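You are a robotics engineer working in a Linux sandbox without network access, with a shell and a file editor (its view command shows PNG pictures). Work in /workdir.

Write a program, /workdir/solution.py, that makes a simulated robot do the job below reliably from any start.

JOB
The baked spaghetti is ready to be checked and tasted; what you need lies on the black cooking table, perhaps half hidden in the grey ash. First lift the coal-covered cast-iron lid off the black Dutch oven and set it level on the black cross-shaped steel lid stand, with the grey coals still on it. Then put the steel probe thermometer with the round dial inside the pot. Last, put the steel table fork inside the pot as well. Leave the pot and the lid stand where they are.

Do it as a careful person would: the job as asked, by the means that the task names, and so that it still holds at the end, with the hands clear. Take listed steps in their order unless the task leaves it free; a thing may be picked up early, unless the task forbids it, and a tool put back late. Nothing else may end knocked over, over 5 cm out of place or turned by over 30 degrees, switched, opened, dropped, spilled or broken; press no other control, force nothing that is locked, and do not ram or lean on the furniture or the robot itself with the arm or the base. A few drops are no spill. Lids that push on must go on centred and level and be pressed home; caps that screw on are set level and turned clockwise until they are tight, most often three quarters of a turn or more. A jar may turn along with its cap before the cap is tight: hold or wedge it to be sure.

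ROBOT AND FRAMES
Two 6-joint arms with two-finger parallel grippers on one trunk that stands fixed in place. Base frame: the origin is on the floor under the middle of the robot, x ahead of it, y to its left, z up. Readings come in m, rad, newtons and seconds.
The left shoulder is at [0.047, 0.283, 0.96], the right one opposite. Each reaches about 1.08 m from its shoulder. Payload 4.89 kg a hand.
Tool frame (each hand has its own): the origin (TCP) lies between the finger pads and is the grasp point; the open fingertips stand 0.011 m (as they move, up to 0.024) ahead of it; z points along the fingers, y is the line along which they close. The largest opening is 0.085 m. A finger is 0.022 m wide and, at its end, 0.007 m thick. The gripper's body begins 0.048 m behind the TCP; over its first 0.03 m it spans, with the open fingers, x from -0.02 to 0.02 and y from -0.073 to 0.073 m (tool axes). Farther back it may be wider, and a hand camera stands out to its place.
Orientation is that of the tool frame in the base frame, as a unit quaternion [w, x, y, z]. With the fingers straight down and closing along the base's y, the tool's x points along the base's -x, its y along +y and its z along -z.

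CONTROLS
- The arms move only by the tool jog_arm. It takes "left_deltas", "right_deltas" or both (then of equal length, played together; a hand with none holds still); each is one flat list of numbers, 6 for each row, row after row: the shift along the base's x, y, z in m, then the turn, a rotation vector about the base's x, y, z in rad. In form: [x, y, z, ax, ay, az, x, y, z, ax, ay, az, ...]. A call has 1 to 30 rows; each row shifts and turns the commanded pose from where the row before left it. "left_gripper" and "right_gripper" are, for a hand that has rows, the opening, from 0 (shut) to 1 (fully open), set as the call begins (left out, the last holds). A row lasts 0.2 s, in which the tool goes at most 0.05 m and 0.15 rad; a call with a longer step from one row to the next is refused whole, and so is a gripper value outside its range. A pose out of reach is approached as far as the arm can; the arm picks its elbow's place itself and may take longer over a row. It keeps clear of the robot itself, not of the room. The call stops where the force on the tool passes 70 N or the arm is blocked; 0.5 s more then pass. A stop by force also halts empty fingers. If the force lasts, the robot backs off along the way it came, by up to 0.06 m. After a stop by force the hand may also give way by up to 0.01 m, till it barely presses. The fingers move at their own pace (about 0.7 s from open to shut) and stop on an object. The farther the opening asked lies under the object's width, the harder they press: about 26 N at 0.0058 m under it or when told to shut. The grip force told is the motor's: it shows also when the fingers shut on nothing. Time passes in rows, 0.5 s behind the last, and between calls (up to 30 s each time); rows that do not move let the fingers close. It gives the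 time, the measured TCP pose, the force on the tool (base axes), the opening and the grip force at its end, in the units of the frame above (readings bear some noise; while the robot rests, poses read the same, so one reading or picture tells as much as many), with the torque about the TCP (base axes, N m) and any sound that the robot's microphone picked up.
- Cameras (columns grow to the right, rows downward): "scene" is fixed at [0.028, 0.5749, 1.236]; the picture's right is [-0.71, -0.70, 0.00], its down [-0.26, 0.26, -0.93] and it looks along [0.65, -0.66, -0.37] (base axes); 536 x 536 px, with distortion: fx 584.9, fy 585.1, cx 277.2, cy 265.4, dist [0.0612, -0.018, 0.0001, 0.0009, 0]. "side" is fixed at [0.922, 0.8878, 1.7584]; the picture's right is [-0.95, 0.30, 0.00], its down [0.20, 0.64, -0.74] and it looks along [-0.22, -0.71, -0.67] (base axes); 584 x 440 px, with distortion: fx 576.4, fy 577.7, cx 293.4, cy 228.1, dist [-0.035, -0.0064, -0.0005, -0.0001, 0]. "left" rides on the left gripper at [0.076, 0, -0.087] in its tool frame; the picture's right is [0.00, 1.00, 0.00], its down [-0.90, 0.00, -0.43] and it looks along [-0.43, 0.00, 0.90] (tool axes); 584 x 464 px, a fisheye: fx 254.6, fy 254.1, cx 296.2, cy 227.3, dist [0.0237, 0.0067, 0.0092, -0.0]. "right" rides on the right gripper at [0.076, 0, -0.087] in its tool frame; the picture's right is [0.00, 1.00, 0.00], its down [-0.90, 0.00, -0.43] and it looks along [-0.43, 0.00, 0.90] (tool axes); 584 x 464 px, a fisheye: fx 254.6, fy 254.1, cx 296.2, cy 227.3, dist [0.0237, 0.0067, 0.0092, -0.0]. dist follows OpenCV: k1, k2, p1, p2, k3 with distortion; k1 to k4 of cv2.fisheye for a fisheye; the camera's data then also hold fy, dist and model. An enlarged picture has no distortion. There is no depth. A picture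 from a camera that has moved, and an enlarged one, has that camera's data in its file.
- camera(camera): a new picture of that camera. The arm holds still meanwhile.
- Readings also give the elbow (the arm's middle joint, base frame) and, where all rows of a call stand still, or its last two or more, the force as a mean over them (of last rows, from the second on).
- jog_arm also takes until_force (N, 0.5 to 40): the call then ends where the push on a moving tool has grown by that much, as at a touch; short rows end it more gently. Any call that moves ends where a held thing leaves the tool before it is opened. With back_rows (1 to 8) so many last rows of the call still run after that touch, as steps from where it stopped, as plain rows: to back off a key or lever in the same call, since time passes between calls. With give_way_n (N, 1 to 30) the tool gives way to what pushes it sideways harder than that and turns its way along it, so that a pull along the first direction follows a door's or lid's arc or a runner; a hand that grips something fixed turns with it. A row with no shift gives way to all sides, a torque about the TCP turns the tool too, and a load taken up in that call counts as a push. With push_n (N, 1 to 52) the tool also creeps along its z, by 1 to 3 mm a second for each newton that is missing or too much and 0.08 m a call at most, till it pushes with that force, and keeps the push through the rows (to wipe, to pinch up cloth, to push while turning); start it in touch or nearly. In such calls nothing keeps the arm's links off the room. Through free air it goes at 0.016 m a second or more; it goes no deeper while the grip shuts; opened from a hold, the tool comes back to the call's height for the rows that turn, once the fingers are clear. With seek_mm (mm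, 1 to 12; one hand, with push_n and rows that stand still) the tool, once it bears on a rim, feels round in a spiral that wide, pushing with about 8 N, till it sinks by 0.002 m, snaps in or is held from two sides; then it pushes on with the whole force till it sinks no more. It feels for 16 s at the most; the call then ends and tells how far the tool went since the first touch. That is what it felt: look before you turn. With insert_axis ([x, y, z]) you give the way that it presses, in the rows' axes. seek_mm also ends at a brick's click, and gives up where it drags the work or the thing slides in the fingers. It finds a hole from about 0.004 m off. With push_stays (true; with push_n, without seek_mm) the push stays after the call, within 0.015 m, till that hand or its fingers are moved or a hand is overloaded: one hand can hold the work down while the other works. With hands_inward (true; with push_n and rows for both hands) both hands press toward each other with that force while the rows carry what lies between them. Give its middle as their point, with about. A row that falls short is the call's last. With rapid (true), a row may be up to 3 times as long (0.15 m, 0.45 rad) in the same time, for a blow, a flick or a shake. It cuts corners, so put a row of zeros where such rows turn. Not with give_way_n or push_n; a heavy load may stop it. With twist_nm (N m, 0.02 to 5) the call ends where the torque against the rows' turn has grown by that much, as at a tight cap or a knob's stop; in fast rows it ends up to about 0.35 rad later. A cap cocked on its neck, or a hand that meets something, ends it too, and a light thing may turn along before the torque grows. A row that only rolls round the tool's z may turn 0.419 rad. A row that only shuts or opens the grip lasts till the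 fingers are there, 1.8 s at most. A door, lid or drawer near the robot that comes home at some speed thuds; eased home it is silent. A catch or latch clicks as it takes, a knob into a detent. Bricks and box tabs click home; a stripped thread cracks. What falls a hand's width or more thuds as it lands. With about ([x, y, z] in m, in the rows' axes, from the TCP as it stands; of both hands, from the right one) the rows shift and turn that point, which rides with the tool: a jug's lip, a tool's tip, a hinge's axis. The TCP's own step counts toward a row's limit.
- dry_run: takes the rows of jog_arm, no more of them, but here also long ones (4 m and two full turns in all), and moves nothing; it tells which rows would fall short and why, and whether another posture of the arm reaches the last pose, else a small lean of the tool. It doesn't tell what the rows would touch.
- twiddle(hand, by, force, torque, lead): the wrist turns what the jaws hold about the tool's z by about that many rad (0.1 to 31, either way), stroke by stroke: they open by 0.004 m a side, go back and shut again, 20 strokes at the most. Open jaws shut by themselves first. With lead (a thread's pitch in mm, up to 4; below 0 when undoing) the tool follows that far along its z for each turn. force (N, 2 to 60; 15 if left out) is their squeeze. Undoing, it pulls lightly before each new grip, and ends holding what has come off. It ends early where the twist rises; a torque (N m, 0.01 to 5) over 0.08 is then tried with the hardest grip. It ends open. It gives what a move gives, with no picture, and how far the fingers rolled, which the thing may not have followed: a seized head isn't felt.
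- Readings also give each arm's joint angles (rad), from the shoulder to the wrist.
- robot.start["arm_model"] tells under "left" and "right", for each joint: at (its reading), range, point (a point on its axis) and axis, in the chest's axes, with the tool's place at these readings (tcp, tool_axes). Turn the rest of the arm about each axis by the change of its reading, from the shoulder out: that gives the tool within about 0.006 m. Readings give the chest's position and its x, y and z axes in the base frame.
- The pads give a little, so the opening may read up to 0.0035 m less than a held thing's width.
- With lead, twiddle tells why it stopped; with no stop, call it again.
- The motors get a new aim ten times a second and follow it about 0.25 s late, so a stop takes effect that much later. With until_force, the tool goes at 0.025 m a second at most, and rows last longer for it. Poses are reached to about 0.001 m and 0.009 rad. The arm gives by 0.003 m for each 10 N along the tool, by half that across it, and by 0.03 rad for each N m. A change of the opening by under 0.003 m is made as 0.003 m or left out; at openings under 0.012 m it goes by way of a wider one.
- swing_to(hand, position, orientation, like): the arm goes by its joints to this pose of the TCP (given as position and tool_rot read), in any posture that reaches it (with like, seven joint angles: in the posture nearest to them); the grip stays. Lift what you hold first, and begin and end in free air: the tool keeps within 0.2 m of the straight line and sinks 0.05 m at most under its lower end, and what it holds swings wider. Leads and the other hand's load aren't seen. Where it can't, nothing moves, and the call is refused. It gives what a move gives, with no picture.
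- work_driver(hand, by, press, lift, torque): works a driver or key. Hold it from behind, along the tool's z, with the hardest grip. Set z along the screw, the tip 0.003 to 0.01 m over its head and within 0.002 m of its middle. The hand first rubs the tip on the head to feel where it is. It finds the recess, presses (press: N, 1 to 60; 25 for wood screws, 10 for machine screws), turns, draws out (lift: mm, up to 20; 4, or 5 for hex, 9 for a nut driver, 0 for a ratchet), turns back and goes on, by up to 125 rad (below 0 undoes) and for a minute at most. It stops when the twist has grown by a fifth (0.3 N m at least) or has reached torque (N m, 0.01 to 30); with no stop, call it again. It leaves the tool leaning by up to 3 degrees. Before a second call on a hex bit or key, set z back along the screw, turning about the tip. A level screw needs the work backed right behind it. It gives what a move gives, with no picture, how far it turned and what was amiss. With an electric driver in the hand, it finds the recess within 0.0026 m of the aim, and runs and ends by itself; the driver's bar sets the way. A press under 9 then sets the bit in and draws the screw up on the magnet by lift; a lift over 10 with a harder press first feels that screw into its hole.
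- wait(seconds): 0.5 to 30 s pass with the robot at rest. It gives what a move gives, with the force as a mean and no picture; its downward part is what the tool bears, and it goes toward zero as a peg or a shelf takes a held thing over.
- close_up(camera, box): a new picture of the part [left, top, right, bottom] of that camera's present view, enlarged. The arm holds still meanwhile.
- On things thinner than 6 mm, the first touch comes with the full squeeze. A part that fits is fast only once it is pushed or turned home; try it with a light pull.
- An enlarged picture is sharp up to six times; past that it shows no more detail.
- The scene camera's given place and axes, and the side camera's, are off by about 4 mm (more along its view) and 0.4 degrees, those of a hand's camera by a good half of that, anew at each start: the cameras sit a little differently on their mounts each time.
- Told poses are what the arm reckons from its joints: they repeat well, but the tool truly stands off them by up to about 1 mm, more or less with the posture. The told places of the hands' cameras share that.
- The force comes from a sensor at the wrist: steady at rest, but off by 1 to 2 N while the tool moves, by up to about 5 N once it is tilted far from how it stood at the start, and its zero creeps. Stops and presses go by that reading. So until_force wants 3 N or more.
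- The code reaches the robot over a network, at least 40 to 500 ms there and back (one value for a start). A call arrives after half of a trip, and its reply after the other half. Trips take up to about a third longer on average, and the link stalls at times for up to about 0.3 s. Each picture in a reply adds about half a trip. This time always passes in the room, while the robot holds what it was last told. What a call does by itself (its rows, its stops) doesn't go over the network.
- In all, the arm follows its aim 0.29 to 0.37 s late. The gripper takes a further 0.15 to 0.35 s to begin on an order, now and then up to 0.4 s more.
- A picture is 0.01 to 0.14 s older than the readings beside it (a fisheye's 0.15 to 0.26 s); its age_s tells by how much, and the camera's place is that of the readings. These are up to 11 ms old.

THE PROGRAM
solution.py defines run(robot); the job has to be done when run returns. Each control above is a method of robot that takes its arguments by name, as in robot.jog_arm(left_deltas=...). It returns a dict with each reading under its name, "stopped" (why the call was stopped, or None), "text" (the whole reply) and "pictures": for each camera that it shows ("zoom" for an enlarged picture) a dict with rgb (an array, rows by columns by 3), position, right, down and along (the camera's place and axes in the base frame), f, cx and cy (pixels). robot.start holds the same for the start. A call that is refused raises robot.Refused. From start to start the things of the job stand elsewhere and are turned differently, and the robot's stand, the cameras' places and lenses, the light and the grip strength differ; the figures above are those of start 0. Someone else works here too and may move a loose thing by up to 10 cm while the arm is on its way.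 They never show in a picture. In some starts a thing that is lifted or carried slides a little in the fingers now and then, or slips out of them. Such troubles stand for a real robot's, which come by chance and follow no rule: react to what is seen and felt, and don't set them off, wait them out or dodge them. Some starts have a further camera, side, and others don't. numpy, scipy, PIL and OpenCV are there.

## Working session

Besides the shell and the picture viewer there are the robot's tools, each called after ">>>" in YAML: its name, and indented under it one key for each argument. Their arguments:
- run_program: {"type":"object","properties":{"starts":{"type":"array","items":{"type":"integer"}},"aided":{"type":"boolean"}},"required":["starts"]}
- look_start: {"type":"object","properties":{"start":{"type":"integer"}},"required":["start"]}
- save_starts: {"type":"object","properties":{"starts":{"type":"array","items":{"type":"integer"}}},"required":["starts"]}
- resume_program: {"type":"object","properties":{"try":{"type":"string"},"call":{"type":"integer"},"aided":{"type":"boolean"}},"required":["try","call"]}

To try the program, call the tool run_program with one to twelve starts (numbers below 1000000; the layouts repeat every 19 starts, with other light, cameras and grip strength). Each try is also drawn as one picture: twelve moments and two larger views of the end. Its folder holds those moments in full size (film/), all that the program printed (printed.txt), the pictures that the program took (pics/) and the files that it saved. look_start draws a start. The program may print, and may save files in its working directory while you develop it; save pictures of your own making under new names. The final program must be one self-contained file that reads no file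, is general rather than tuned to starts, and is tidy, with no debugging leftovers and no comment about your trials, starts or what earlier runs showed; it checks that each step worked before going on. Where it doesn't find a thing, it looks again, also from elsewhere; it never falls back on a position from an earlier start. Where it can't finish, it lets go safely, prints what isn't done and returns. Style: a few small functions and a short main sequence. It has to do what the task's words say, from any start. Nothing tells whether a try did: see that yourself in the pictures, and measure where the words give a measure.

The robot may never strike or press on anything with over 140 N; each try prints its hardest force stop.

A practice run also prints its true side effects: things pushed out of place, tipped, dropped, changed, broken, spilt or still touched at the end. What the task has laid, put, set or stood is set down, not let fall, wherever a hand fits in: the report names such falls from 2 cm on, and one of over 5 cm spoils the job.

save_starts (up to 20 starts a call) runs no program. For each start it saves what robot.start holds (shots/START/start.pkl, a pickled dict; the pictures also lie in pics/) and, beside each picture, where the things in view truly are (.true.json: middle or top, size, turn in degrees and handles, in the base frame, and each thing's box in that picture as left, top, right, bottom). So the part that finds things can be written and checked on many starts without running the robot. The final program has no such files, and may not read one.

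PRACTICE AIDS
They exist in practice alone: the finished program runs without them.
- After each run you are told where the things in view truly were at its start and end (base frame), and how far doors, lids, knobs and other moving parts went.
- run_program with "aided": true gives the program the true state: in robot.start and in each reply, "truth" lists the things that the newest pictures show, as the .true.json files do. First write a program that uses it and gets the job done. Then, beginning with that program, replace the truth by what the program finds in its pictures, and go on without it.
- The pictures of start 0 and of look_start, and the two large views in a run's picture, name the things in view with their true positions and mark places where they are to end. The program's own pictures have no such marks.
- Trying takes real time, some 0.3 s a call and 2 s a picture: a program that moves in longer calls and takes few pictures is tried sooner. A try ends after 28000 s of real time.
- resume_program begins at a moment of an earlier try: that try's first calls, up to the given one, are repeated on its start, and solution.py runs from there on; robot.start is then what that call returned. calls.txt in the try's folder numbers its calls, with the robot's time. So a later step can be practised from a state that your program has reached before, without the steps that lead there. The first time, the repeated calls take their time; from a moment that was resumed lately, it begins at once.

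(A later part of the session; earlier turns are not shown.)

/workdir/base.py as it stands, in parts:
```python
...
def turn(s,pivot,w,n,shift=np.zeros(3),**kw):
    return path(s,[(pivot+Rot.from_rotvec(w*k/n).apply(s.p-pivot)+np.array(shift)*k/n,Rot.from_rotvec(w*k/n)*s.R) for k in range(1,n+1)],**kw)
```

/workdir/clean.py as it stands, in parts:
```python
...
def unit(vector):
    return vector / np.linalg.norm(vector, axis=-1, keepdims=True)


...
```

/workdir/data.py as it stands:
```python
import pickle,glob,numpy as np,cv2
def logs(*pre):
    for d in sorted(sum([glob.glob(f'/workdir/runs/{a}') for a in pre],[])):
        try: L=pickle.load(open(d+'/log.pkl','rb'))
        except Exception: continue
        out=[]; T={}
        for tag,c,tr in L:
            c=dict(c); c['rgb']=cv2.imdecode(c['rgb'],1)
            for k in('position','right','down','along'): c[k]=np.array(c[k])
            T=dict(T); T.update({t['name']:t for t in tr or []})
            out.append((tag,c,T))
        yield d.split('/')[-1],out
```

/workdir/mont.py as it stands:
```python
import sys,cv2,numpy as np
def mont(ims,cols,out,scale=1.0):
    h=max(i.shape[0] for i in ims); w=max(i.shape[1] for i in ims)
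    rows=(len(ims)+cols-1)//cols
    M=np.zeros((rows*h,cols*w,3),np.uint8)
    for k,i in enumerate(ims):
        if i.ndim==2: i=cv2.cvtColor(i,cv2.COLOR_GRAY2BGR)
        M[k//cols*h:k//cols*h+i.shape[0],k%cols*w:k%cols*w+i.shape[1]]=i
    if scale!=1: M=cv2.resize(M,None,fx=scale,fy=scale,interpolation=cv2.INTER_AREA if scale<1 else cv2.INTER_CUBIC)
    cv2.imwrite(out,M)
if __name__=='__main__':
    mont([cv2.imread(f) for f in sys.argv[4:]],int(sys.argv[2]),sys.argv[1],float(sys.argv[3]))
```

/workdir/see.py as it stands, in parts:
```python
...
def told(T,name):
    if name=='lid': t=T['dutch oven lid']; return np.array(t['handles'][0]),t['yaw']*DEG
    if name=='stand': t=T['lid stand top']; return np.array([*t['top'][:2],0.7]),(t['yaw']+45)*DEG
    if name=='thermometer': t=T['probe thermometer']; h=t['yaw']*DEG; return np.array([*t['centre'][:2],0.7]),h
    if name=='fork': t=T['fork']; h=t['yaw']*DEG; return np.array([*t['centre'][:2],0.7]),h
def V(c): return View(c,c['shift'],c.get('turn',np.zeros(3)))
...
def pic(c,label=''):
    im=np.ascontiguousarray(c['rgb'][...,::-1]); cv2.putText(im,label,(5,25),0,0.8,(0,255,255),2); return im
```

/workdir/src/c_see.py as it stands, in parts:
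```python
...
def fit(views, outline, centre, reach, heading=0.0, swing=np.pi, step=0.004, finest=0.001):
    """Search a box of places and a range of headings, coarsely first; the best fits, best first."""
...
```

```bash
cd /workdir && for d in runs/025_*; do echo $d; grep -v swing $d/trace.txt | grep -v 'fit 1 ash' | cut -c1-130 ; done
```

```text
runs/025_start38
   fit 1 pads 0.92 [0.418 0.5   1.22 ] 0
## aim left [-0.036 -0.058  0.   ] [-1.5   0.5   0.25]
   fit 1 pads 0.92 [0.42 0.5  1.22] 0
   fit 1 pads 0.92 [ 0.42  -0.496  1.219] 0
## aim right [-0.115 -0.062  0.   ] [ 0.5   -4.25  -0.249]
   fit 1 pads 0.92 [ 0.42  -0.5    1.221] 0
   fit 2 ash 0.96 [ 0.78  -0.178  0.883] 0
   fit 2 handle 0.76 [ 0.78  -0.181  0.882] 92 | 0.40 [ 0.772 -0.161  0.898] -67 | 0.24 [ 0.802 -0.193  0.873] -132
## found lid [ 0.78  -0.181  0.882] 92 ERR [-0.  -1.6 -5.1] 1.0
   fit 1 thermometer 0.69 [ 0.57  -0.052  0.695] -89 | 0.59 [0.554 0.156 0.695] -91 | 0.55 [ 0.553 -0.066  0.695] -89
   fit 1 thermometer 0.92 [ 0.569 -0.069  0.695] -91 | 0.58 [ 0.569 -0.043  0.695] 91 | 0.52 [ 1.064 -0.034  0.695] 111
   fit 2 thermometer 0.73 [ 0.57  -0.07   0.695] -89 | 0.46 [ 0.632 -0.093  0.695] -108 | 0.45 [ 0.548 -0.069  0.695] -84
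   fit 2 thermometer 0.49 [0.551 0.078 0.695] -86 | 0.48 [0.551 0.161 0.695] -86 | 0.45 [0.551 0.132 0.695] -86
   fit 2 thermometer 0.49 [0.618 0.453 0.695] 6 | 0.44 [0.805 0.453 0.695] 174 | 0.42 [0.705 0.402 0.695] 178
   fit 1 thermometer 0.58 [0.553 0.168 0.695] -89 | 0.55 [0.552 0.085 0.695] 88 | 0.52 [0.592 0.208 0.695] -182
   fit 1 thermometer 0.92 [ 0.57  -0.071  0.695] -89 | 0.62 [0.595 0.207 0.695] 176 | 0.62 [0.568 0.208 0.695] 0
   fit 1 thermometer 0.73 [ 0.57  -0.072  0.695] -91 | 0.60 [ 0.57  -0.032  0.695] -88 | 0.51 [ 0.635 -0.071  0.695] 71
   fit 2 thermometer 0.77 [ 0.57  -0.071  0.695] -89 | 0.45 [ 0.629 -0.096  0.695] -109 | 0.44 [ 0.548 -0.069  0.695] -84
## found thermometer [ 0.57  -0.071  0.695] -89 ERR [ 0.  -0.  -5.1] 0.6
   fit 1 fork 0.84 [0.612 0.206 0.695] 0 | 0.61 [ 0.554 -0.155  0.695] -88 | 0.58 [0.758 0.402 0.695] 0
   fit 1 fork 0.64 [0.553 0.098 0.695] 88 | 0.63 [0.553 0.142 0.695] 88 | 0.56 [ 0.77  -0.493  0.695] 179
   fit 2 fork 0.58 [0.609 0.206 0.695] 0 | 0.43 [0.552 0.136 0.695] 92 | 0.39 [0.554 0.263 0.695] 93
   fit 2 fork 0.64 [0.61  0.205 0.695] 0 | 0.53 [0.553 0.102 0.695] 88 | 0.49 [0.554 0.032 0.695] -88
   fit 2 fork 0.44 [ 0.551 -0.056  0.695] 92 | 0.44 [ 0.554 -0.198  0.695] -89 | 0.37 [ 0.657 -0.164  0.695] -19
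   fit 1 fork 0.73 [0.611 0.204 0.695] -2 | 0.58 [0.755 0.401 0.695] 0 | 0.55 [0.544 0.208 0.695] 176
   fit 1 fork 0.81 [0.611 0.207 0.695] 0 | 0.60 [0.554 0.145 0.695] 88 | 0.54 [ 0.553 -0.112  0.695] -93
   fit 1 fork 0.57 [ 0.77  -0.494  0.695] -181 | 0.49 [ 0.652 -0.497  0.695] -1 | 0.48 [ 0.572 -0.042  0.695] 88
   fit 2 fork 0.60 [0.609 0.203 0.695] -2 | 0.43 [0.554 0.136 0.695] 89 | 0.42 [0.554 0.105 0.695] 89
   fit 2 fork 0.64 [0.609 0.205 0.695] 0 | 0.51 [0.554 0.097 0.695] 89 | 0.41 [0.552 0.077 0.695] -93
   fit 2 fork 0.52 [0.844 0.456 0.695] 180 | 0.43 [0.787 0.457 0.695] 0 | 0.43 [0.668 0.457 0.695] 0
   fit 1 fork 0.55 [1.134 0.095 0.695] -19 | 0.55 [0.756 0.405 0.695] 3 | 0.54 [0.706 0.403 0.695] -179
   fit 1 fork 0.64 [ 0.609 -0.495  0.695] -180 | 0.60 [ 0.587 -0.495  0.695] -181 | 0.55 [ 0.934 -0.379  0.695] 92
   fit 2 fork 0.54 [ 0.654 -0.496  0.695] 0 | 0.53 [ 0.615 -0.494  0.695] 179 | 0.48 [ 0.688 -0.497  0.695] -1
177.5 jog_a l [0.97  0.268 0.988] f [-0.4  0.1 -0.2] g 0.0852 
178.4 jog_a l [0.974 0.266 0.988] f [-3.4  0.2  0.9] g 0.0852 ft hand): the force on the tool passed its limit at 92 N (the readin
183.8 jog_a l [1.008 0.076 0.95 ] f [1.1 1.  0.1] g 0.0852 
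   fit 2 fork 0.36 [1.115 0.11  0.695] 13 | 0.33 [1.036 0.124 0.695] 118 | 0.32 [1.235 0.168 0.695] -125
   fit 2 fork 0.53 [0.841 0.457 0.695] 180 | 0.47 [0.655 0.459 0.695] -181 | 0.45 [0.806 0.457 0.695] 0
   fit 1 stand 0.80 [0.769 0.163 0.695] 0 | 0.39 [0.77  0.611 0.695] -1 | 0.38 [ 0.919 -0.148  0.695] -11
   fit 1 stand 0.46 [ 1.009 -0.193  0.695] 29 | 0.45 [ 1.045 -0.12   0.695] -14 | 0.42 [ 0.948 -0.271  0.695] -5
   fit 2 stand 0.75 [0.769 0.161 0.695] 0 | 0.26 [0.693 0.16  0.695] -2 | 0.23 [0.748 0.181 0.695] -23
## found lid stand [0.769 0.161 0.695] 0 ERR [-1.   1.  -5.1] 0.0
cpu 15
runs/025_start42
   fit 1 pads 0.91 [0.419 0.5   1.223] 0
## aim left [0.255 0.086 0.   ] [-0.75  0.5   2.25]
   fit 1 pads 0.92 [0.42 0.5  1.22] 0
   fit 1 pads 0.91 [ 0.42  -0.498  1.222] 0
## aim right [0.003 0.036 0.   ] [-0.75 -2.25  2.25]
   fit 1 pads 0.91 [ 0.42 -0.5   1.22] 0
   fit 2 ash 0.96 [ 0.888 -0.322  0.883] 0
   fit 2 handle 0.77 [ 0.886 -0.324  0.882] 94 | 0.34 [ 0.89  -0.338  0.865] -104 | 0.34 [ 0.877 -0.308  0.899] -67
## found lid [ 0.886 -0.324  0.882] 94 ERR [ 0.5 -0.5 -6.8] 1.1
   fit 1 thermometer 0.75 [ 0.672 -0.073  0.695] -89 | 0.58 [0.653 0.154 0.695] -88 | 0.55 [1.135 0.491 0.695] -162
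   fit 1 thermometer 0.93 [ 0.67  -0.068  0.695] -91 | 0.68 [ 0.671 -0.043  0.695] 86 | 0.66 [0.651 0.108 0.695] -88
   fit 2 thermometer 0.54 [ 0.651 -0.069  0.695] -88 | 0.49 [ 0.671 -0.071  0.695] -91 | 0.42 [0.648 0.003 0.695] 84
   fit 2 thermometer 0.51 [0.687 0.204 0.695] -179 | 0.47 [0.651 0.13  0.695] -86 | 0.46 [0.651 0.153 0.695] -86
   fit 2 thermometer 0.53 [ 0.79  -0.46   0.695] -34 | 0.52 [ 0.733 -0.492  0.695] -175 | 0.49 [ 0.783 -0.499  0.695] 175
   fit 1 thermometer 0.55 [0.651 0.162 0.695] -86 | 0.54 [0.651 0.063 0.695] 87 | 0.47 [0.651 0.384 0.695] 87
   fit 1 thermometer 0.84 [ 0.672 -0.073  0.695] -91 | 0.52 [0.651 0.139 0.695] -86 | 0.49 [0.652 0.054 0.695] 87
   fit 1 thermometer 0.93 [ 0.67  -0.069  0.695] -89 | 0.52 [ 0.929 -0.097  0.695] -171 | 0.51 [ 0.65  -0.431  0.695] 87
   fit 2 thermometer 0.53 [ 0.67  -0.071  0.695] -89 | 0.49 [ 0.649 -0.067  0.695] -85 | 0.40 [ 0.651 -0.126  0.695] 88
   fit 2 thermometer 0.50 [0.687 0.205 0.695] -180 | 0.49 [0.652 0.064 0.695] 87 | 0.48 [0.652 0.158 0.695] -88
   fit 2 thermometer 0.48 [0.652 0.123 0.695] -87 | 0.39 [0.649 0.049 0.695] 84 | 0.32 [0.551 0.142 0.695] 58
   fit 1 thermometer 0.90 [ 0.671 -0.074  0.695] -91 | 0.58 [0.945 0.453 0.695] 6 | 0.57 [0.884 0.453 0.695] 174
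   fit 1 thermometer 0.93 [ 0.668 -0.069  0.695] -89 | 0.58 [ 1.171 -0.232  0.695] 107 | 0.56 [ 0.728 -0.492  0.695] -176
   fit 2 thermometer 0.54 [ 0.651 -0.069  0.695] -88 | 0.46 [ 0.671 -0.071  0.695] -91 | 0.41 [0.648 0.004 0.695] 84
143.5 jog_a r [ 1.014 -0.142  0.944] f [-1.2  0.3  0. ] g 0.0851 
144.4 jog_a r [ 1.014 -0.144  0.944] f [-1.2  0.2  0.2] g 0.0851 
151.0 jog_a r [ 1.042 -0.315  0.943] f [ 1.  -0.8 -1. ] g 0.0851 
   fit 2 thermometer 0.44 [ 1.097 -0.321  0.695] -42 | 0.38 [ 1.088 -0.303  0.695] 120 | 0.38 [ 1.074 -0.329  0.695] 152
   fit 2 thermometer 0.41 [0.965 0.458 0.695] -3 | 0.38 [0.874 0.454 0.695] -183 | 0.37 [0.905 0.454 0.695] 3
   fit 1 fork 0.65 [0.709 0.205 0.695] 0 | 0.61 [1.141 0.494 0.695] 21 | 0.58 [0.859 0.401 0.695] 0
   fit 1 fork 0.62 [ 0.767 -0.494  0.695] 0 | 0.51 [ 0.698 -0.495  0.695] -180 | 0.51 [0.531 0.028 0.695] -89
   fit 2 fork 0.49 [0.655 0.096 0.695] 89 | 0.48 [0.713 0.2   0.695] -3 | 0.42 [0.655 0.143 0.695] 89
   fit 2 fork 0.61 [ 0.761 -0.494  0.695] 1 | 0.58 [ 0.841 -0.493  0.695] 2 | 0.56 [ 0.699 -0.495  0.695] 179
196.1 jog_a l [0.993 0.584 0.964] f [ 2.7  0.7 -1. ] g 0.0851 
197.4 jog_a l [1.021 0.588 0.952] f [ 2.8  0.4 -0.8] g 0.0851 
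205.7 jog_a l [1.032 0.382 0.95 ] f [ 0.1 -0.2 -0.4] g 0.0851 
   fit 2 fork 0.42 [1.046 0.456 0.695] -1 | 0.33 [1.228 0.559 0.695] 47 | 0.32 [1.162 0.569 0.695] 94
   fit 1 fork 0.64 [0.711 0.202 0.695] -2 | 0.58 [0.856 0.401 0.695] 1 | 0.56 [0.652 0.103 0.695] 92
   fit 1 fork 0.73 [0.709 0.205 0.695] 0 | 0.54 [0.644 0.204 0.695] -179 | 0.52 [ 0.655 -0.109  0.695] 88
   fit 1 fork 0.58 [ 0.766 -0.494  0.695] 0 | 0.55 [ 1.089 -0.498  0.695] 165 | 0.53 [ 0.652 -0.055  0.695] 91
   fit 2 fork 0.48 [0.709 0.201 0.695] -3 | 0.47 [0.655 0.102 0.695] 89 | 0.41 [0.655 0.143 0.695] 89
   fit 2 fork 0.64 [ 0.767 -0.494  0.695] 1 | 0.56 [ 0.84  -0.494  0.695] 2 | 0.54 [ 0.708 -0.495  0.695] 180
   fit 2 fork 0.52 [0.943 0.456 0.695] 180 | 0.44 [0.875 0.498 0.695] -93 | 0.43 [0.884 0.457 0.695] 1
   fit 1 fork 0.78 [0.71  0.205 0.695] 0 | 0.58 [0.857 0.405 0.695] 5 | 0.55 [0.642 0.204 0.695] 180
   fit 1 fork 0.62 [ 0.754 -0.496  0.695] -1 | 0.51 [ 0.781 -0.318  0.695] -49 | 0.51 [ 0.625 -0.494  0.695] 180
   fit 2 fork 0.48 [0.71  0.198 0.695] -5 | 0.47 [0.655 0.102 0.695] 89 | 0.36 [0.771 0.115 0.695] 173
   fit 2 fork 0.61 [ 0.754 -0.494  0.695] 1 | 0.59 [ 0.841 -0.493  0.695] 2 | 0.54 [ 0.71  -0.495  0.695] -180
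   fit 2 fork 0.53 [0.943 0.456 0.695] 180 | 0.44 [0.886 0.458 0.695] 2 | 0.41 [0.857 0.406 0.695] 5
   fit 1 stand 0.84 [0.87  0.161 0.695] 0 | 0.44 [0.646 0.01  0.695] 0 | 0.38 [ 0.447 -0.12   0.695] -16
   fit 1 stand 0.46 [ 0.905 -0.469  0.695] 15 | 0.46 [ 1.174 -0.39   0.695] 9 | 0.46 [ 0.644 -0.004  0.695] -1
   fit 2 stand 0.78 [0.869 0.16  0.695] 0 | 0.25 [0.856 0.177 0.695] -15 | 0.23 [0.889 0.174 0.695] -16
## found lid stand [0.869 0.16  0.695] 0 ERR [-1.   0.  -4.8] 0.0
cpu 18
runs/025_start46
   fit 1 pads 0.92 [0.42  0.498 1.223] 0
## aim left [-0.059  0.017  0.   ] [0.502 2.001 2.999]
   fit 1 pads 0.92 [0.419 0.5   1.22 ] 0
   fit 1 pads 0.91 [ 0.421 -0.499  1.218] 0
## aim right [0.224 0.048 0.   ] [ 1.747 -1.253 -1.75 ]
   fit 1 pads 0.91 [ 0.42  -0.501  1.22 ] 0
   fit 2 ash 0.96 [ 0.888 -0.442  0.875] 0
   fit 2 handle 0.82 [ 0.888 -0.44   0.885] -10 | 0.33 [ 0.9   -0.433  0.864] -19 | 0.23 [ 0.899 -0.455  0.873] -98
## found lid [ 0.888 -0.44   0.885] -10 ERR [-0.  -0.1 -1.5] 0.1
   fit 1 thermometer 0.59 [0.701 0.065 0.698] -87 | 0.55 [ 0.701 -0.033  0.698] 87 | 0.51 [0.7   0.31  0.698] -87
   fit 1 thermometer 0.89 [ 0.722 -0.168  0.698] -89 | 0.61 [0.702 0.014 0.698] -87 | 0.57 [ 0.774 -0.588  0.698] -173
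   fit 2 thermometer 0.95 [ 0.721 -0.172  0.698] -91 | 0.54 [ 0.701 -0.166  0.698] -87 | 0.35 [ 0.702 -0.22   0.698] 89
## found thermometer [ 0.721 -0.172  0.698] -91 ERR [ 1.  -1.  -1.5] -0.5
   fit 1 fork 0.62 [0.762 0.106 0.698] 0 | 0.57 [0.907 0.3   0.698] 0 | 0.53 [0.808 0.299 0.698] -179
   fit 1 fork 0.59 [ 0.799 -0.597  0.698] -3 | 0.58 [0.761 0.106 0.698] 2 | 0.54 [ 0.724 -0.144  0.698] 88
   fit 2 fork 0.66 [0.76  0.105 0.698] 0 | 0.49 [0.703 0.006 0.698] 91 | 0.47 [0.703 0.046 0.698] 91
   fit 2 fork 0.61 [ 0.818 -0.6    0.698] -2 | 0.54 [ 0.847 -0.592  0.698] 5 | 0.51 [ 0.898 -0.536  0.698] 68
   fit 2 fork 0.47 [0.988 0.358 0.698] -181 | 0.45 [0.906 0.301 0.698] 1 | 0.43 [0.934 0.355 0.698] -178
   fit 1 fork 0.61 [0.759 0.105 0.698] -2 | 0.55 [0.906 0.298 0.698] -2 | 0.55 [0.691 0.108 0.698] 176
   fit 1 fork 0.67 [0.759 0.105 0.698] 0 | 0.59 [0.904 0.304 0.698] 3 | 0.57 [0.691 0.106 0.698] -181
   fit 1 fork 0.58 [ 0.726 -0.146  0.698] 86 | 0.58 [ 0.724 -0.198  0.698] -93 | 0.57 [ 0.798 -0.596  0.698] -2
   fit 2 fork 0.68 [0.76  0.105 0.698] 0 | 0.51 [0.703 0.005 0.698] 91 | 0.48 [0.705 0.046 0.698] 88
   fit 2 fork 0.49 [0.991 0.357 0.698] -180 | 0.47 [0.907 0.301 0.698] 1 | 0.44 [0.936 0.357 0.698] -180
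   fit 2 fork 0.50 [ 0.705 -0.044  0.698] -87 | 0.47 [ 0.703 -0.142  0.698] 91 | 0.42 [ 0.702 -0.073  0.698] -93
   fit 1 fork 0.70 [0.762 0.105 0.698] 0 | 0.59 [0.907 0.3   0.698] 0 | 0.59 [1.188 0.391 0.698] 18
   fit 1 fork 0.53 [0.704 0.032 0.698] 91 | 0.52 [ 0.804 -0.594  0.698] 0 | 0.50 [ 0.693 -0.016  0.698] -100
   fit 2 fork 0.67 [0.76  0.105 0.698] 0 | 0.52 [0.703 0.005 0.698] 91 | 0.48 [0.703 0.046 0.698] 91
   fit 2 fork 0.48 [0.989 0.357 0.698] -180 | 0.45 [0.905 0.299 0.698] -1 | 0.41 [0.953 0.355 0.698] -178
158.7 jog_a l [1.058 0.454 0.949] f [ 0.4 -1.7 -1.3] g 0.0852 
164.2 jog_a l [1.053 0.309 0.949] f [-0.9  0.  -1. ] g 0.0852 
   fit 2 fork 0.40 [1.088 0.356 0.698] -2 | 0.40 [1.143 0.425 0.698] 47 | 0.36 [1.281 0.317 0.698] 87
   fit 1 stand 0.74 [ 0.929 -0.055  0.698] 8 | 0.56 [0.688 0.12  0.698] 0 | 0.50 [ 0.692 -0.083  0.698] -1
   fit 1 stand 0.75 [ 0.931 -0.06   0.698] 7 | 0.45 [0.631 0.074 0.698] 1 | 0.41 [ 0.633 -0.116  0.698] 0
   fit 2 stand 0.65 [ 0.928 -0.056  0.698] 7 | 0.22 [ 0.847 -0.072  0.698] 11 | 0.20 [0.91  0.037 0.698] 16
## found lid stand [ 0.928 -0.056  0.698] 7 ERR [-2.   3.  -1.5] -0.1
cpu 12
runs/025_start48
   fit 1 pads 0.91 [0.419 0.5   1.225] 0
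## aim left [-0.095  0.105  0.   ] [-1.    0.75  4.75]
   fit 1 pads 0.90 [0.42  0.501 1.22 ] 0
   fit 1 pads 0.90 [ 0.418 -0.501  1.22 ] 0
## aim right [0.001 0.188 0.   ] [-1.75  1.75 -0.5 ]
   fit 1 pads 0.90 [ 0.42 -0.5   1.22] 0
   fit 2 ash 0.96 [ 0.944 -0.086  0.891] 0
   fit 2 handle 0.73 [ 0.938 -0.088  0.892] -90 | 0.31 [ 0.926 -0.085  0.91 ] 79 | 0.25 [ 0.937 -0.065  0.881] 127
## found lid [ 0.938 -0.088  0.892] -90 ERR [ 0.4 -0.3  0.5] -0.2
   fit 1 thermometer 0.92 [0.72  0.029 0.706] -89 | 0.73 [0.771 0.547 0.706] 175 | 0.67 [0.883 0.547 0.706] 6
   fit 1 thermometer 0.93 [0.719 0.024 0.706] -91 | 0.61 [ 0.771 -0.393  0.706] -179 | 0.57 [0.699 0.024 0.706] -87
   fit 2 thermometer 0.96 [0.719 0.028 0.706] -89 | 0.38 [ 0.698 -0.07   0.706] 85 | 0.38 [ 0.697 -0.03   0.706] 85
## found thermometer [0.719 0.028 0.706] -89 ERR [-1.  -1.   5.5] 0.6
   fit 1 fork 0.88 [0.759 0.304 0.706] 0 | 0.57 [0.903 0.5   0.706] 3 | 0.56 [0.983 0.551 0.706] -180
   fit 1 fork 0.57 [ 0.911 -0.393  0.706] -181 | 0.51 [ 0.718 -0.013  0.706] -94 | 0.50 [ 0.913 -0.54   0.706] 143
   fit 2 fork 0.62 [0.763 0.305 0.706] 0 | 0.47 [0.691 0.304 0.706] -180 | 0.44 [0.788 0.303 0.706] -2
   fit 2 fork 0.43 [ 0.991 -0.488  0.706] -48 | 0.41 [ 0.972 -0.502  0.706] 124 | 0.40 [ 0.929 -0.399  0.706] 92
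   fit 2 fork 0.46 [0.855 0.499 0.706] -179 | 0.43 [0.909 0.5   0.706] 0 | 0.39 [0.913 0.59  0.706] -93
   fit 1 fork 0.81 [0.759 0.307 0.706] 0 | 0.55 [0.91  0.501 0.706] 2 | 0.54 [0.7   0.239 0.706] 91
   fit 1 fork 0.83 [0.757 0.302 0.706] 0 | 0.57 [0.69  0.301 0.706] -179 | 0.54 [0.7   0.201 0.706] 91
   fit 1 fork 0.58 [ 0.912 -0.397  0.706] 180 | 0.53 [ 0.76  -0.396  0.706] -181 | 0.52 [ 0.799 -0.396  0.706] 0
   fit 2 fork 0.62 [0.763 0.305 0.706] 0 | 0.46 [0.69  0.304 0.706] 180 | 0.42 [0.788 0.303 0.706] -2
   fit 2 fork 0.44 [ 0.994 -0.489  0.706] -46 | 0.43 [ 0.929 -0.404  0.706] 92 | 0.40 [ 0.933 -0.495  0.706] -88
   fit 2 fork 0.45 [0.855 0.499 0.706] 181 | 0.43 [0.908 0.5   0.706] 0 | 0.36 [0.881 0.434 0.706] -124
   fit 1 fork 0.82 [0.76  0.302 0.706] 0 | 0.57 [ 0.703 -0.183  0.706] -89 | 0.56 [ 0.705 -0.228  0.706] -88
   fit 1 fork 0.57 [ 0.916 -0.396  0.706] -179 | 0.51 [ 0.818 -0.394  0.706] 0 | 0.49 [ 1.086 -0.138  0.706] 100
   fit 2 fork 0.58 [0.763 0.305 0.706] 0 | 0.44 [0.69  0.303 0.706] 181 | 0.43 [0.788 0.303 0.706] -2
   fit 2 fork 0.40 [ 0.7   -0.102  0.706] -92 | 0.39 [ 0.701 -0.285  0.706] 88 | 0.35 [ 0.81  -0.159  0.706] 99
   fit 2 fork 0.43 [ 0.997 -0.489  0.706] -46 | 0.42 [ 0.934 -0.407  0.706] 89 | 0.40 [ 0.936 -0.495  0.706] -88
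   fit 1 stand 0.70 [0.913 0.261 0.706] 0 | 0.47 [0.632 0.108 0.706] 1 | 0.46 [0.691 0.014 0.706] -1
   fit 1 stand 0.47 [ 0.691 -0.4    0.706] 0 | 0.41 [ 1.151 -0.16   0.706] -19 | 0.39 [0.933 0.09  0.706] 13
   fit 2 stand 0.78 [0.916 0.261 0.706] -1 | 0.26 [0.892 0.288 0.706] -18 | 0.22 [0.933 0.273 0.706] -15
## found lid stand [0.916 0.261 0.706] -1 ERR [-4.   1.   5.5] -1.1
cpu 12
```

```bash
cd /workdir && cat > t10.py <<'E'
from see import *
O={'lid':handle_outline,'stand':stand_outline,'thermometer':thermometer_outline,'fork':fork_outline}
for n,L in logs(*sys.argv[1:]):
    print(n)
    for name,o in O.items():
        C=[(c,T) for tag,c,T in L if tag=='find '+('lid stand' if name=='stand' else name) and c['f']>420]
        C=[(c,T) for c,T in C if 0.33<np.linalg.norm(c['position']-told(T,name)[0])<0.41 and np.linalg.norm(unit(told(T,name)[0]-c['position'])@V(c).matrix.T/(unit(told(T,name)[0]-c['position'])@c['along'])-[292,292,1])<60][:2]
        if len(C)<2: continue
        print('  ',name[:5].ljust(5),C[0][0]['side'][0],end=' ')
        for c,T in C:
            p,h=told(T,name); f=fit([V(c)],o,p,[.008,.008,0],h,.05,.002,.00025)[0]
            d=unit(f.place-c['position'])-unit(p-c['position']); r=c['right']; dn=np.cross(unit(p-c['position']),r)
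            print('| %.2f'%f.score,np.degrees([d@r,d@dn]).round(2),end=' ')
        f=fit([V(c) for c,_ in C],o,p,[.008,.008,.012],h,.05,.002,.0005)[0]
        print('|| %.2f'%f.score,((f.place-p)*1000).round(1),'true z',p[2],T['dutch oven lid']['tilt'] if name=='lid' else '')
E
python3 t10.py '025_*'
```

```text
025_start38
   therm r | 0.93 [-0.08 -0.13] | 0.93 [ 0.08 -0.01] || 0.96 [-0.5  0.  -0.5] true z 0.7 
   fork  l | 0.75 [0.11 0.03] | 0.80 [0.03 0.17] || 0.71 [ 2.5  1.  -1.5] true z 0.7 
025_start42
   lid   r | 0.81 [ 0.15 -0.23] | 0.77 [ 0.02 -0.57] || 0.77 [ 0.5 -0.5 -6.5] true z 0.889 1
   stand l | 0.79 [-0.14 -0.16] | 0.80 [ 0.16 -0.03] || 0.83 [-1.5  1.   0.5] true z 0.7 
   therm r | 0.93 [ 0.26 -0.08] | 0.93 [ 0.27 -0.04] || 0.96 [-1.   1.5  1.5] true z 0.7 
   fork  l | 0.74 [0.11 0.49] | 0.75 [0.   0.13] || 0.72 [0. 0. 2.] true z 0.7 
025_start46
   stand r | 0.70 [ 0.34 -0.32] | 0.63 [ 0.18 -0.64] || 0.68 [ 0.5  0.5 -8.5] true z 0.7 
   therm r | 0.92 [0.01 0.16] | 0.93 [-0.11 -0.08] || 0.96 [ 0.5 -0.5  1. ] true z 0.7 
   fork  l | 0.70 [-0.12  0.12] | 0.74 [-0.07  0.28] || 0.71 [2.  0.5 0.5] true z 0.7 
025_start48
   stand l | 0.81 [-0.32  0.03] | 0.77 [0.15 0.11] || 0.82 [-2.   0.5  2.5] true z 0.7 
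   therm l | 0.93 [-0.23  0.42] | 0.93 [0.09 0.28] || 0.96 [-1.5 -1.   6. ] true z 0.7 
   fork  l | 0.79 [-0.14  0.48] | 0.82 [-0.27  0.33] || 0.79 [ 2.  -0.5  2. ] true z 0.7 
```

```bash
cd /workdir && cat > t11.py <<'E'
from see import *
O={'lid':handle_outline,'stand':stand_outline,'thermometer':thermometer_outline,'fork':fork_outline}
# residual of every picture that shows a thing, in the camera's angles, without the aim correction
for n,L in logs(*sys.argv[1:]):
    T=L[-1][2]
    for side in('left','right'):
      for name,o in O.items():
        p,h=told(T,name); R=[]
        for tag,c,_ in L:
            if c['side']!=side or tag=='start': continue
            v=V(c); q=(p-v.eye)@v.matrix.T; u=q[:2]/q[2]
            if not(150<u[0]<434 and 150<u[1]<434): continue
            f=fit([v],o,p,[.008,.008,0],h,.05,.002,.00025)[0]
            if f.score<.68: continue
            d=unit(f.place-v.eye)-unit(p-v.eye); r=c['right']; dn=np.cross(unit(p-v.eye),r)
            R.append([np.linalg.norm(p-v.eye),*np.degrees([d@r,d@dn])]); turn=np.degrees(c['turn']@c['pose'][:3,:3])
        R=np.array(R)
        if len(R):
            print(n[4:],side[0],name[:5].ljust(5),'turn',turn[:2].round(2),end=' ')
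            for S in(R[R[:,0]<.45],R[R[:,0]>=.45]):
                if len(S): print('| n',len(S),S.mean(0).round(2),S.std(0)[1:].round(2),end=' ')
            print()
E
python3 t11.py '025_*'; python3 - <<'E'
from see import *
for n,L in logs('025_start48'):
    mont([pic(c,c['side']) for tag,c,T in L if tag=='start'],4,'v/a.png',0.7)
E
```

```text
start38 l stand turn [-0.04 -0.06] | n 2 [ 0.37  0.11 -0.3 ] [0.21 0.3 ] | n 3 [ 0.66  0.02 -0.29] [0.07 0.1 ] 
start38 l therm turn [-0.04 -0.06] | n 1 [ 0.62  0.03 -0.1 ] [0. 0.] 
start38 l fork  turn [-0.04 -0.06] | n 9 [ 0.37  0.11 -0.01] [0.22 0.13] | n 3 [ 0.61  0.14 -0.04] [0.04 0.06] 
start38 r lid   turn [-0.11 -0.06] | n 2 [ 0.39 -0.31 -0.17] [0.08 0.04] | n 1 [ 0.47 -0.11 -0.21] [0. 0.] 
start38 r therm turn [-0.11 -0.06] | n 5 [ 0.36 -0.08 -0.04] [0.19 0.09] 
start42 l stand turn [0.25 0.09] | n 2 [ 0.36  0.01 -0.1 ] [0.15 0.07] | n 3 [ 0.68  0.14 -0.17] [0.11 0.03] 
start42 l therm turn [0.25 0.09] | n 1 [ 0.64 -0.05  0.08] [0. 0.] 
start42 l fork  turn [0.25 0.09] | n 9 [0.37 0.06 0.26] [0.12 0.24] | n 2 [ 0.6  -0.03  0.04] [0.02 0.01] 
start42 r lid   turn [0.   0.04] | n 3 [ 0.38  0.09 -0.34] [0.05 0.17] | n 1 [ 0.51  0.11 -0.2 ] [0. 0.] 
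start42 r therm turn [0.   0.04] | n 6 [ 0.36  0.25 -0.09] [0.02 0.03] | n 1 [ 0.64  0.06 -0.05] [0. 0.] 
start46 l stand turn [-0.06  0.02] | n 3 [ 0.73  0.21 -0.21] [0.03 0.04] 
start46 l therm turn [-0.06  0.02] | n 1 [ 0.69 -0.05  0.05] [0. 0.] 
start46 l fork  turn [-0.06  0.02] | n 6 [ 0.37 -0.01  0.15] [0.07 0.1 ] | n 1 [0.6  0.12 0.16] [0. 0.] 
start46 r lid   turn [0.22 0.05] | n 2 [ 0.36  0.   -0.11] [0.05 0.05] | n 1 [ 0.46  0.29 -0.4 ] [0. 0.] 
start46 r stand turn [0.22 0.05] | n 1 [ 0.37  0.34 -0.32] [0. 0.] | n 2 [ 0.71 -0.14 -0.08] [0.01 0.02] 
start46 r therm turn [0.22 0.05] | n 4 [0.37 0.01 0.05] [0.1  0.08] | n 3 [0.64 0.04 0.11] [0.06 0.03] 
start48 l stand turn [-0.1   0.11] | n 2 [ 0.37 -0.09  0.07] [0.24 0.04] | n 3 [ 0.69  0.04 -0.23] [0.12 0.08] 
start48 l therm turn [-0.1   0.11] | n 2 [ 0.37 -0.07  0.36] [0.16 0.07] | n 3 [ 0.64 -0.11  0.1 ] [0.07 0.06] 
start48 l fork  turn [-0.1   0.11] | n 6 [ 0.37 -0.19  0.4 ] [0.07 0.08] | n 3 [ 0.63 -0.04  0.14] [0.05 0.11] 
start48 r lid   turn [0.   0.19] | n 1 [ 0.38 -0.04 -0.05] [0. 0.] | n 1 [ 0.53 -0.18 -0.13] [0. 0.] 
```

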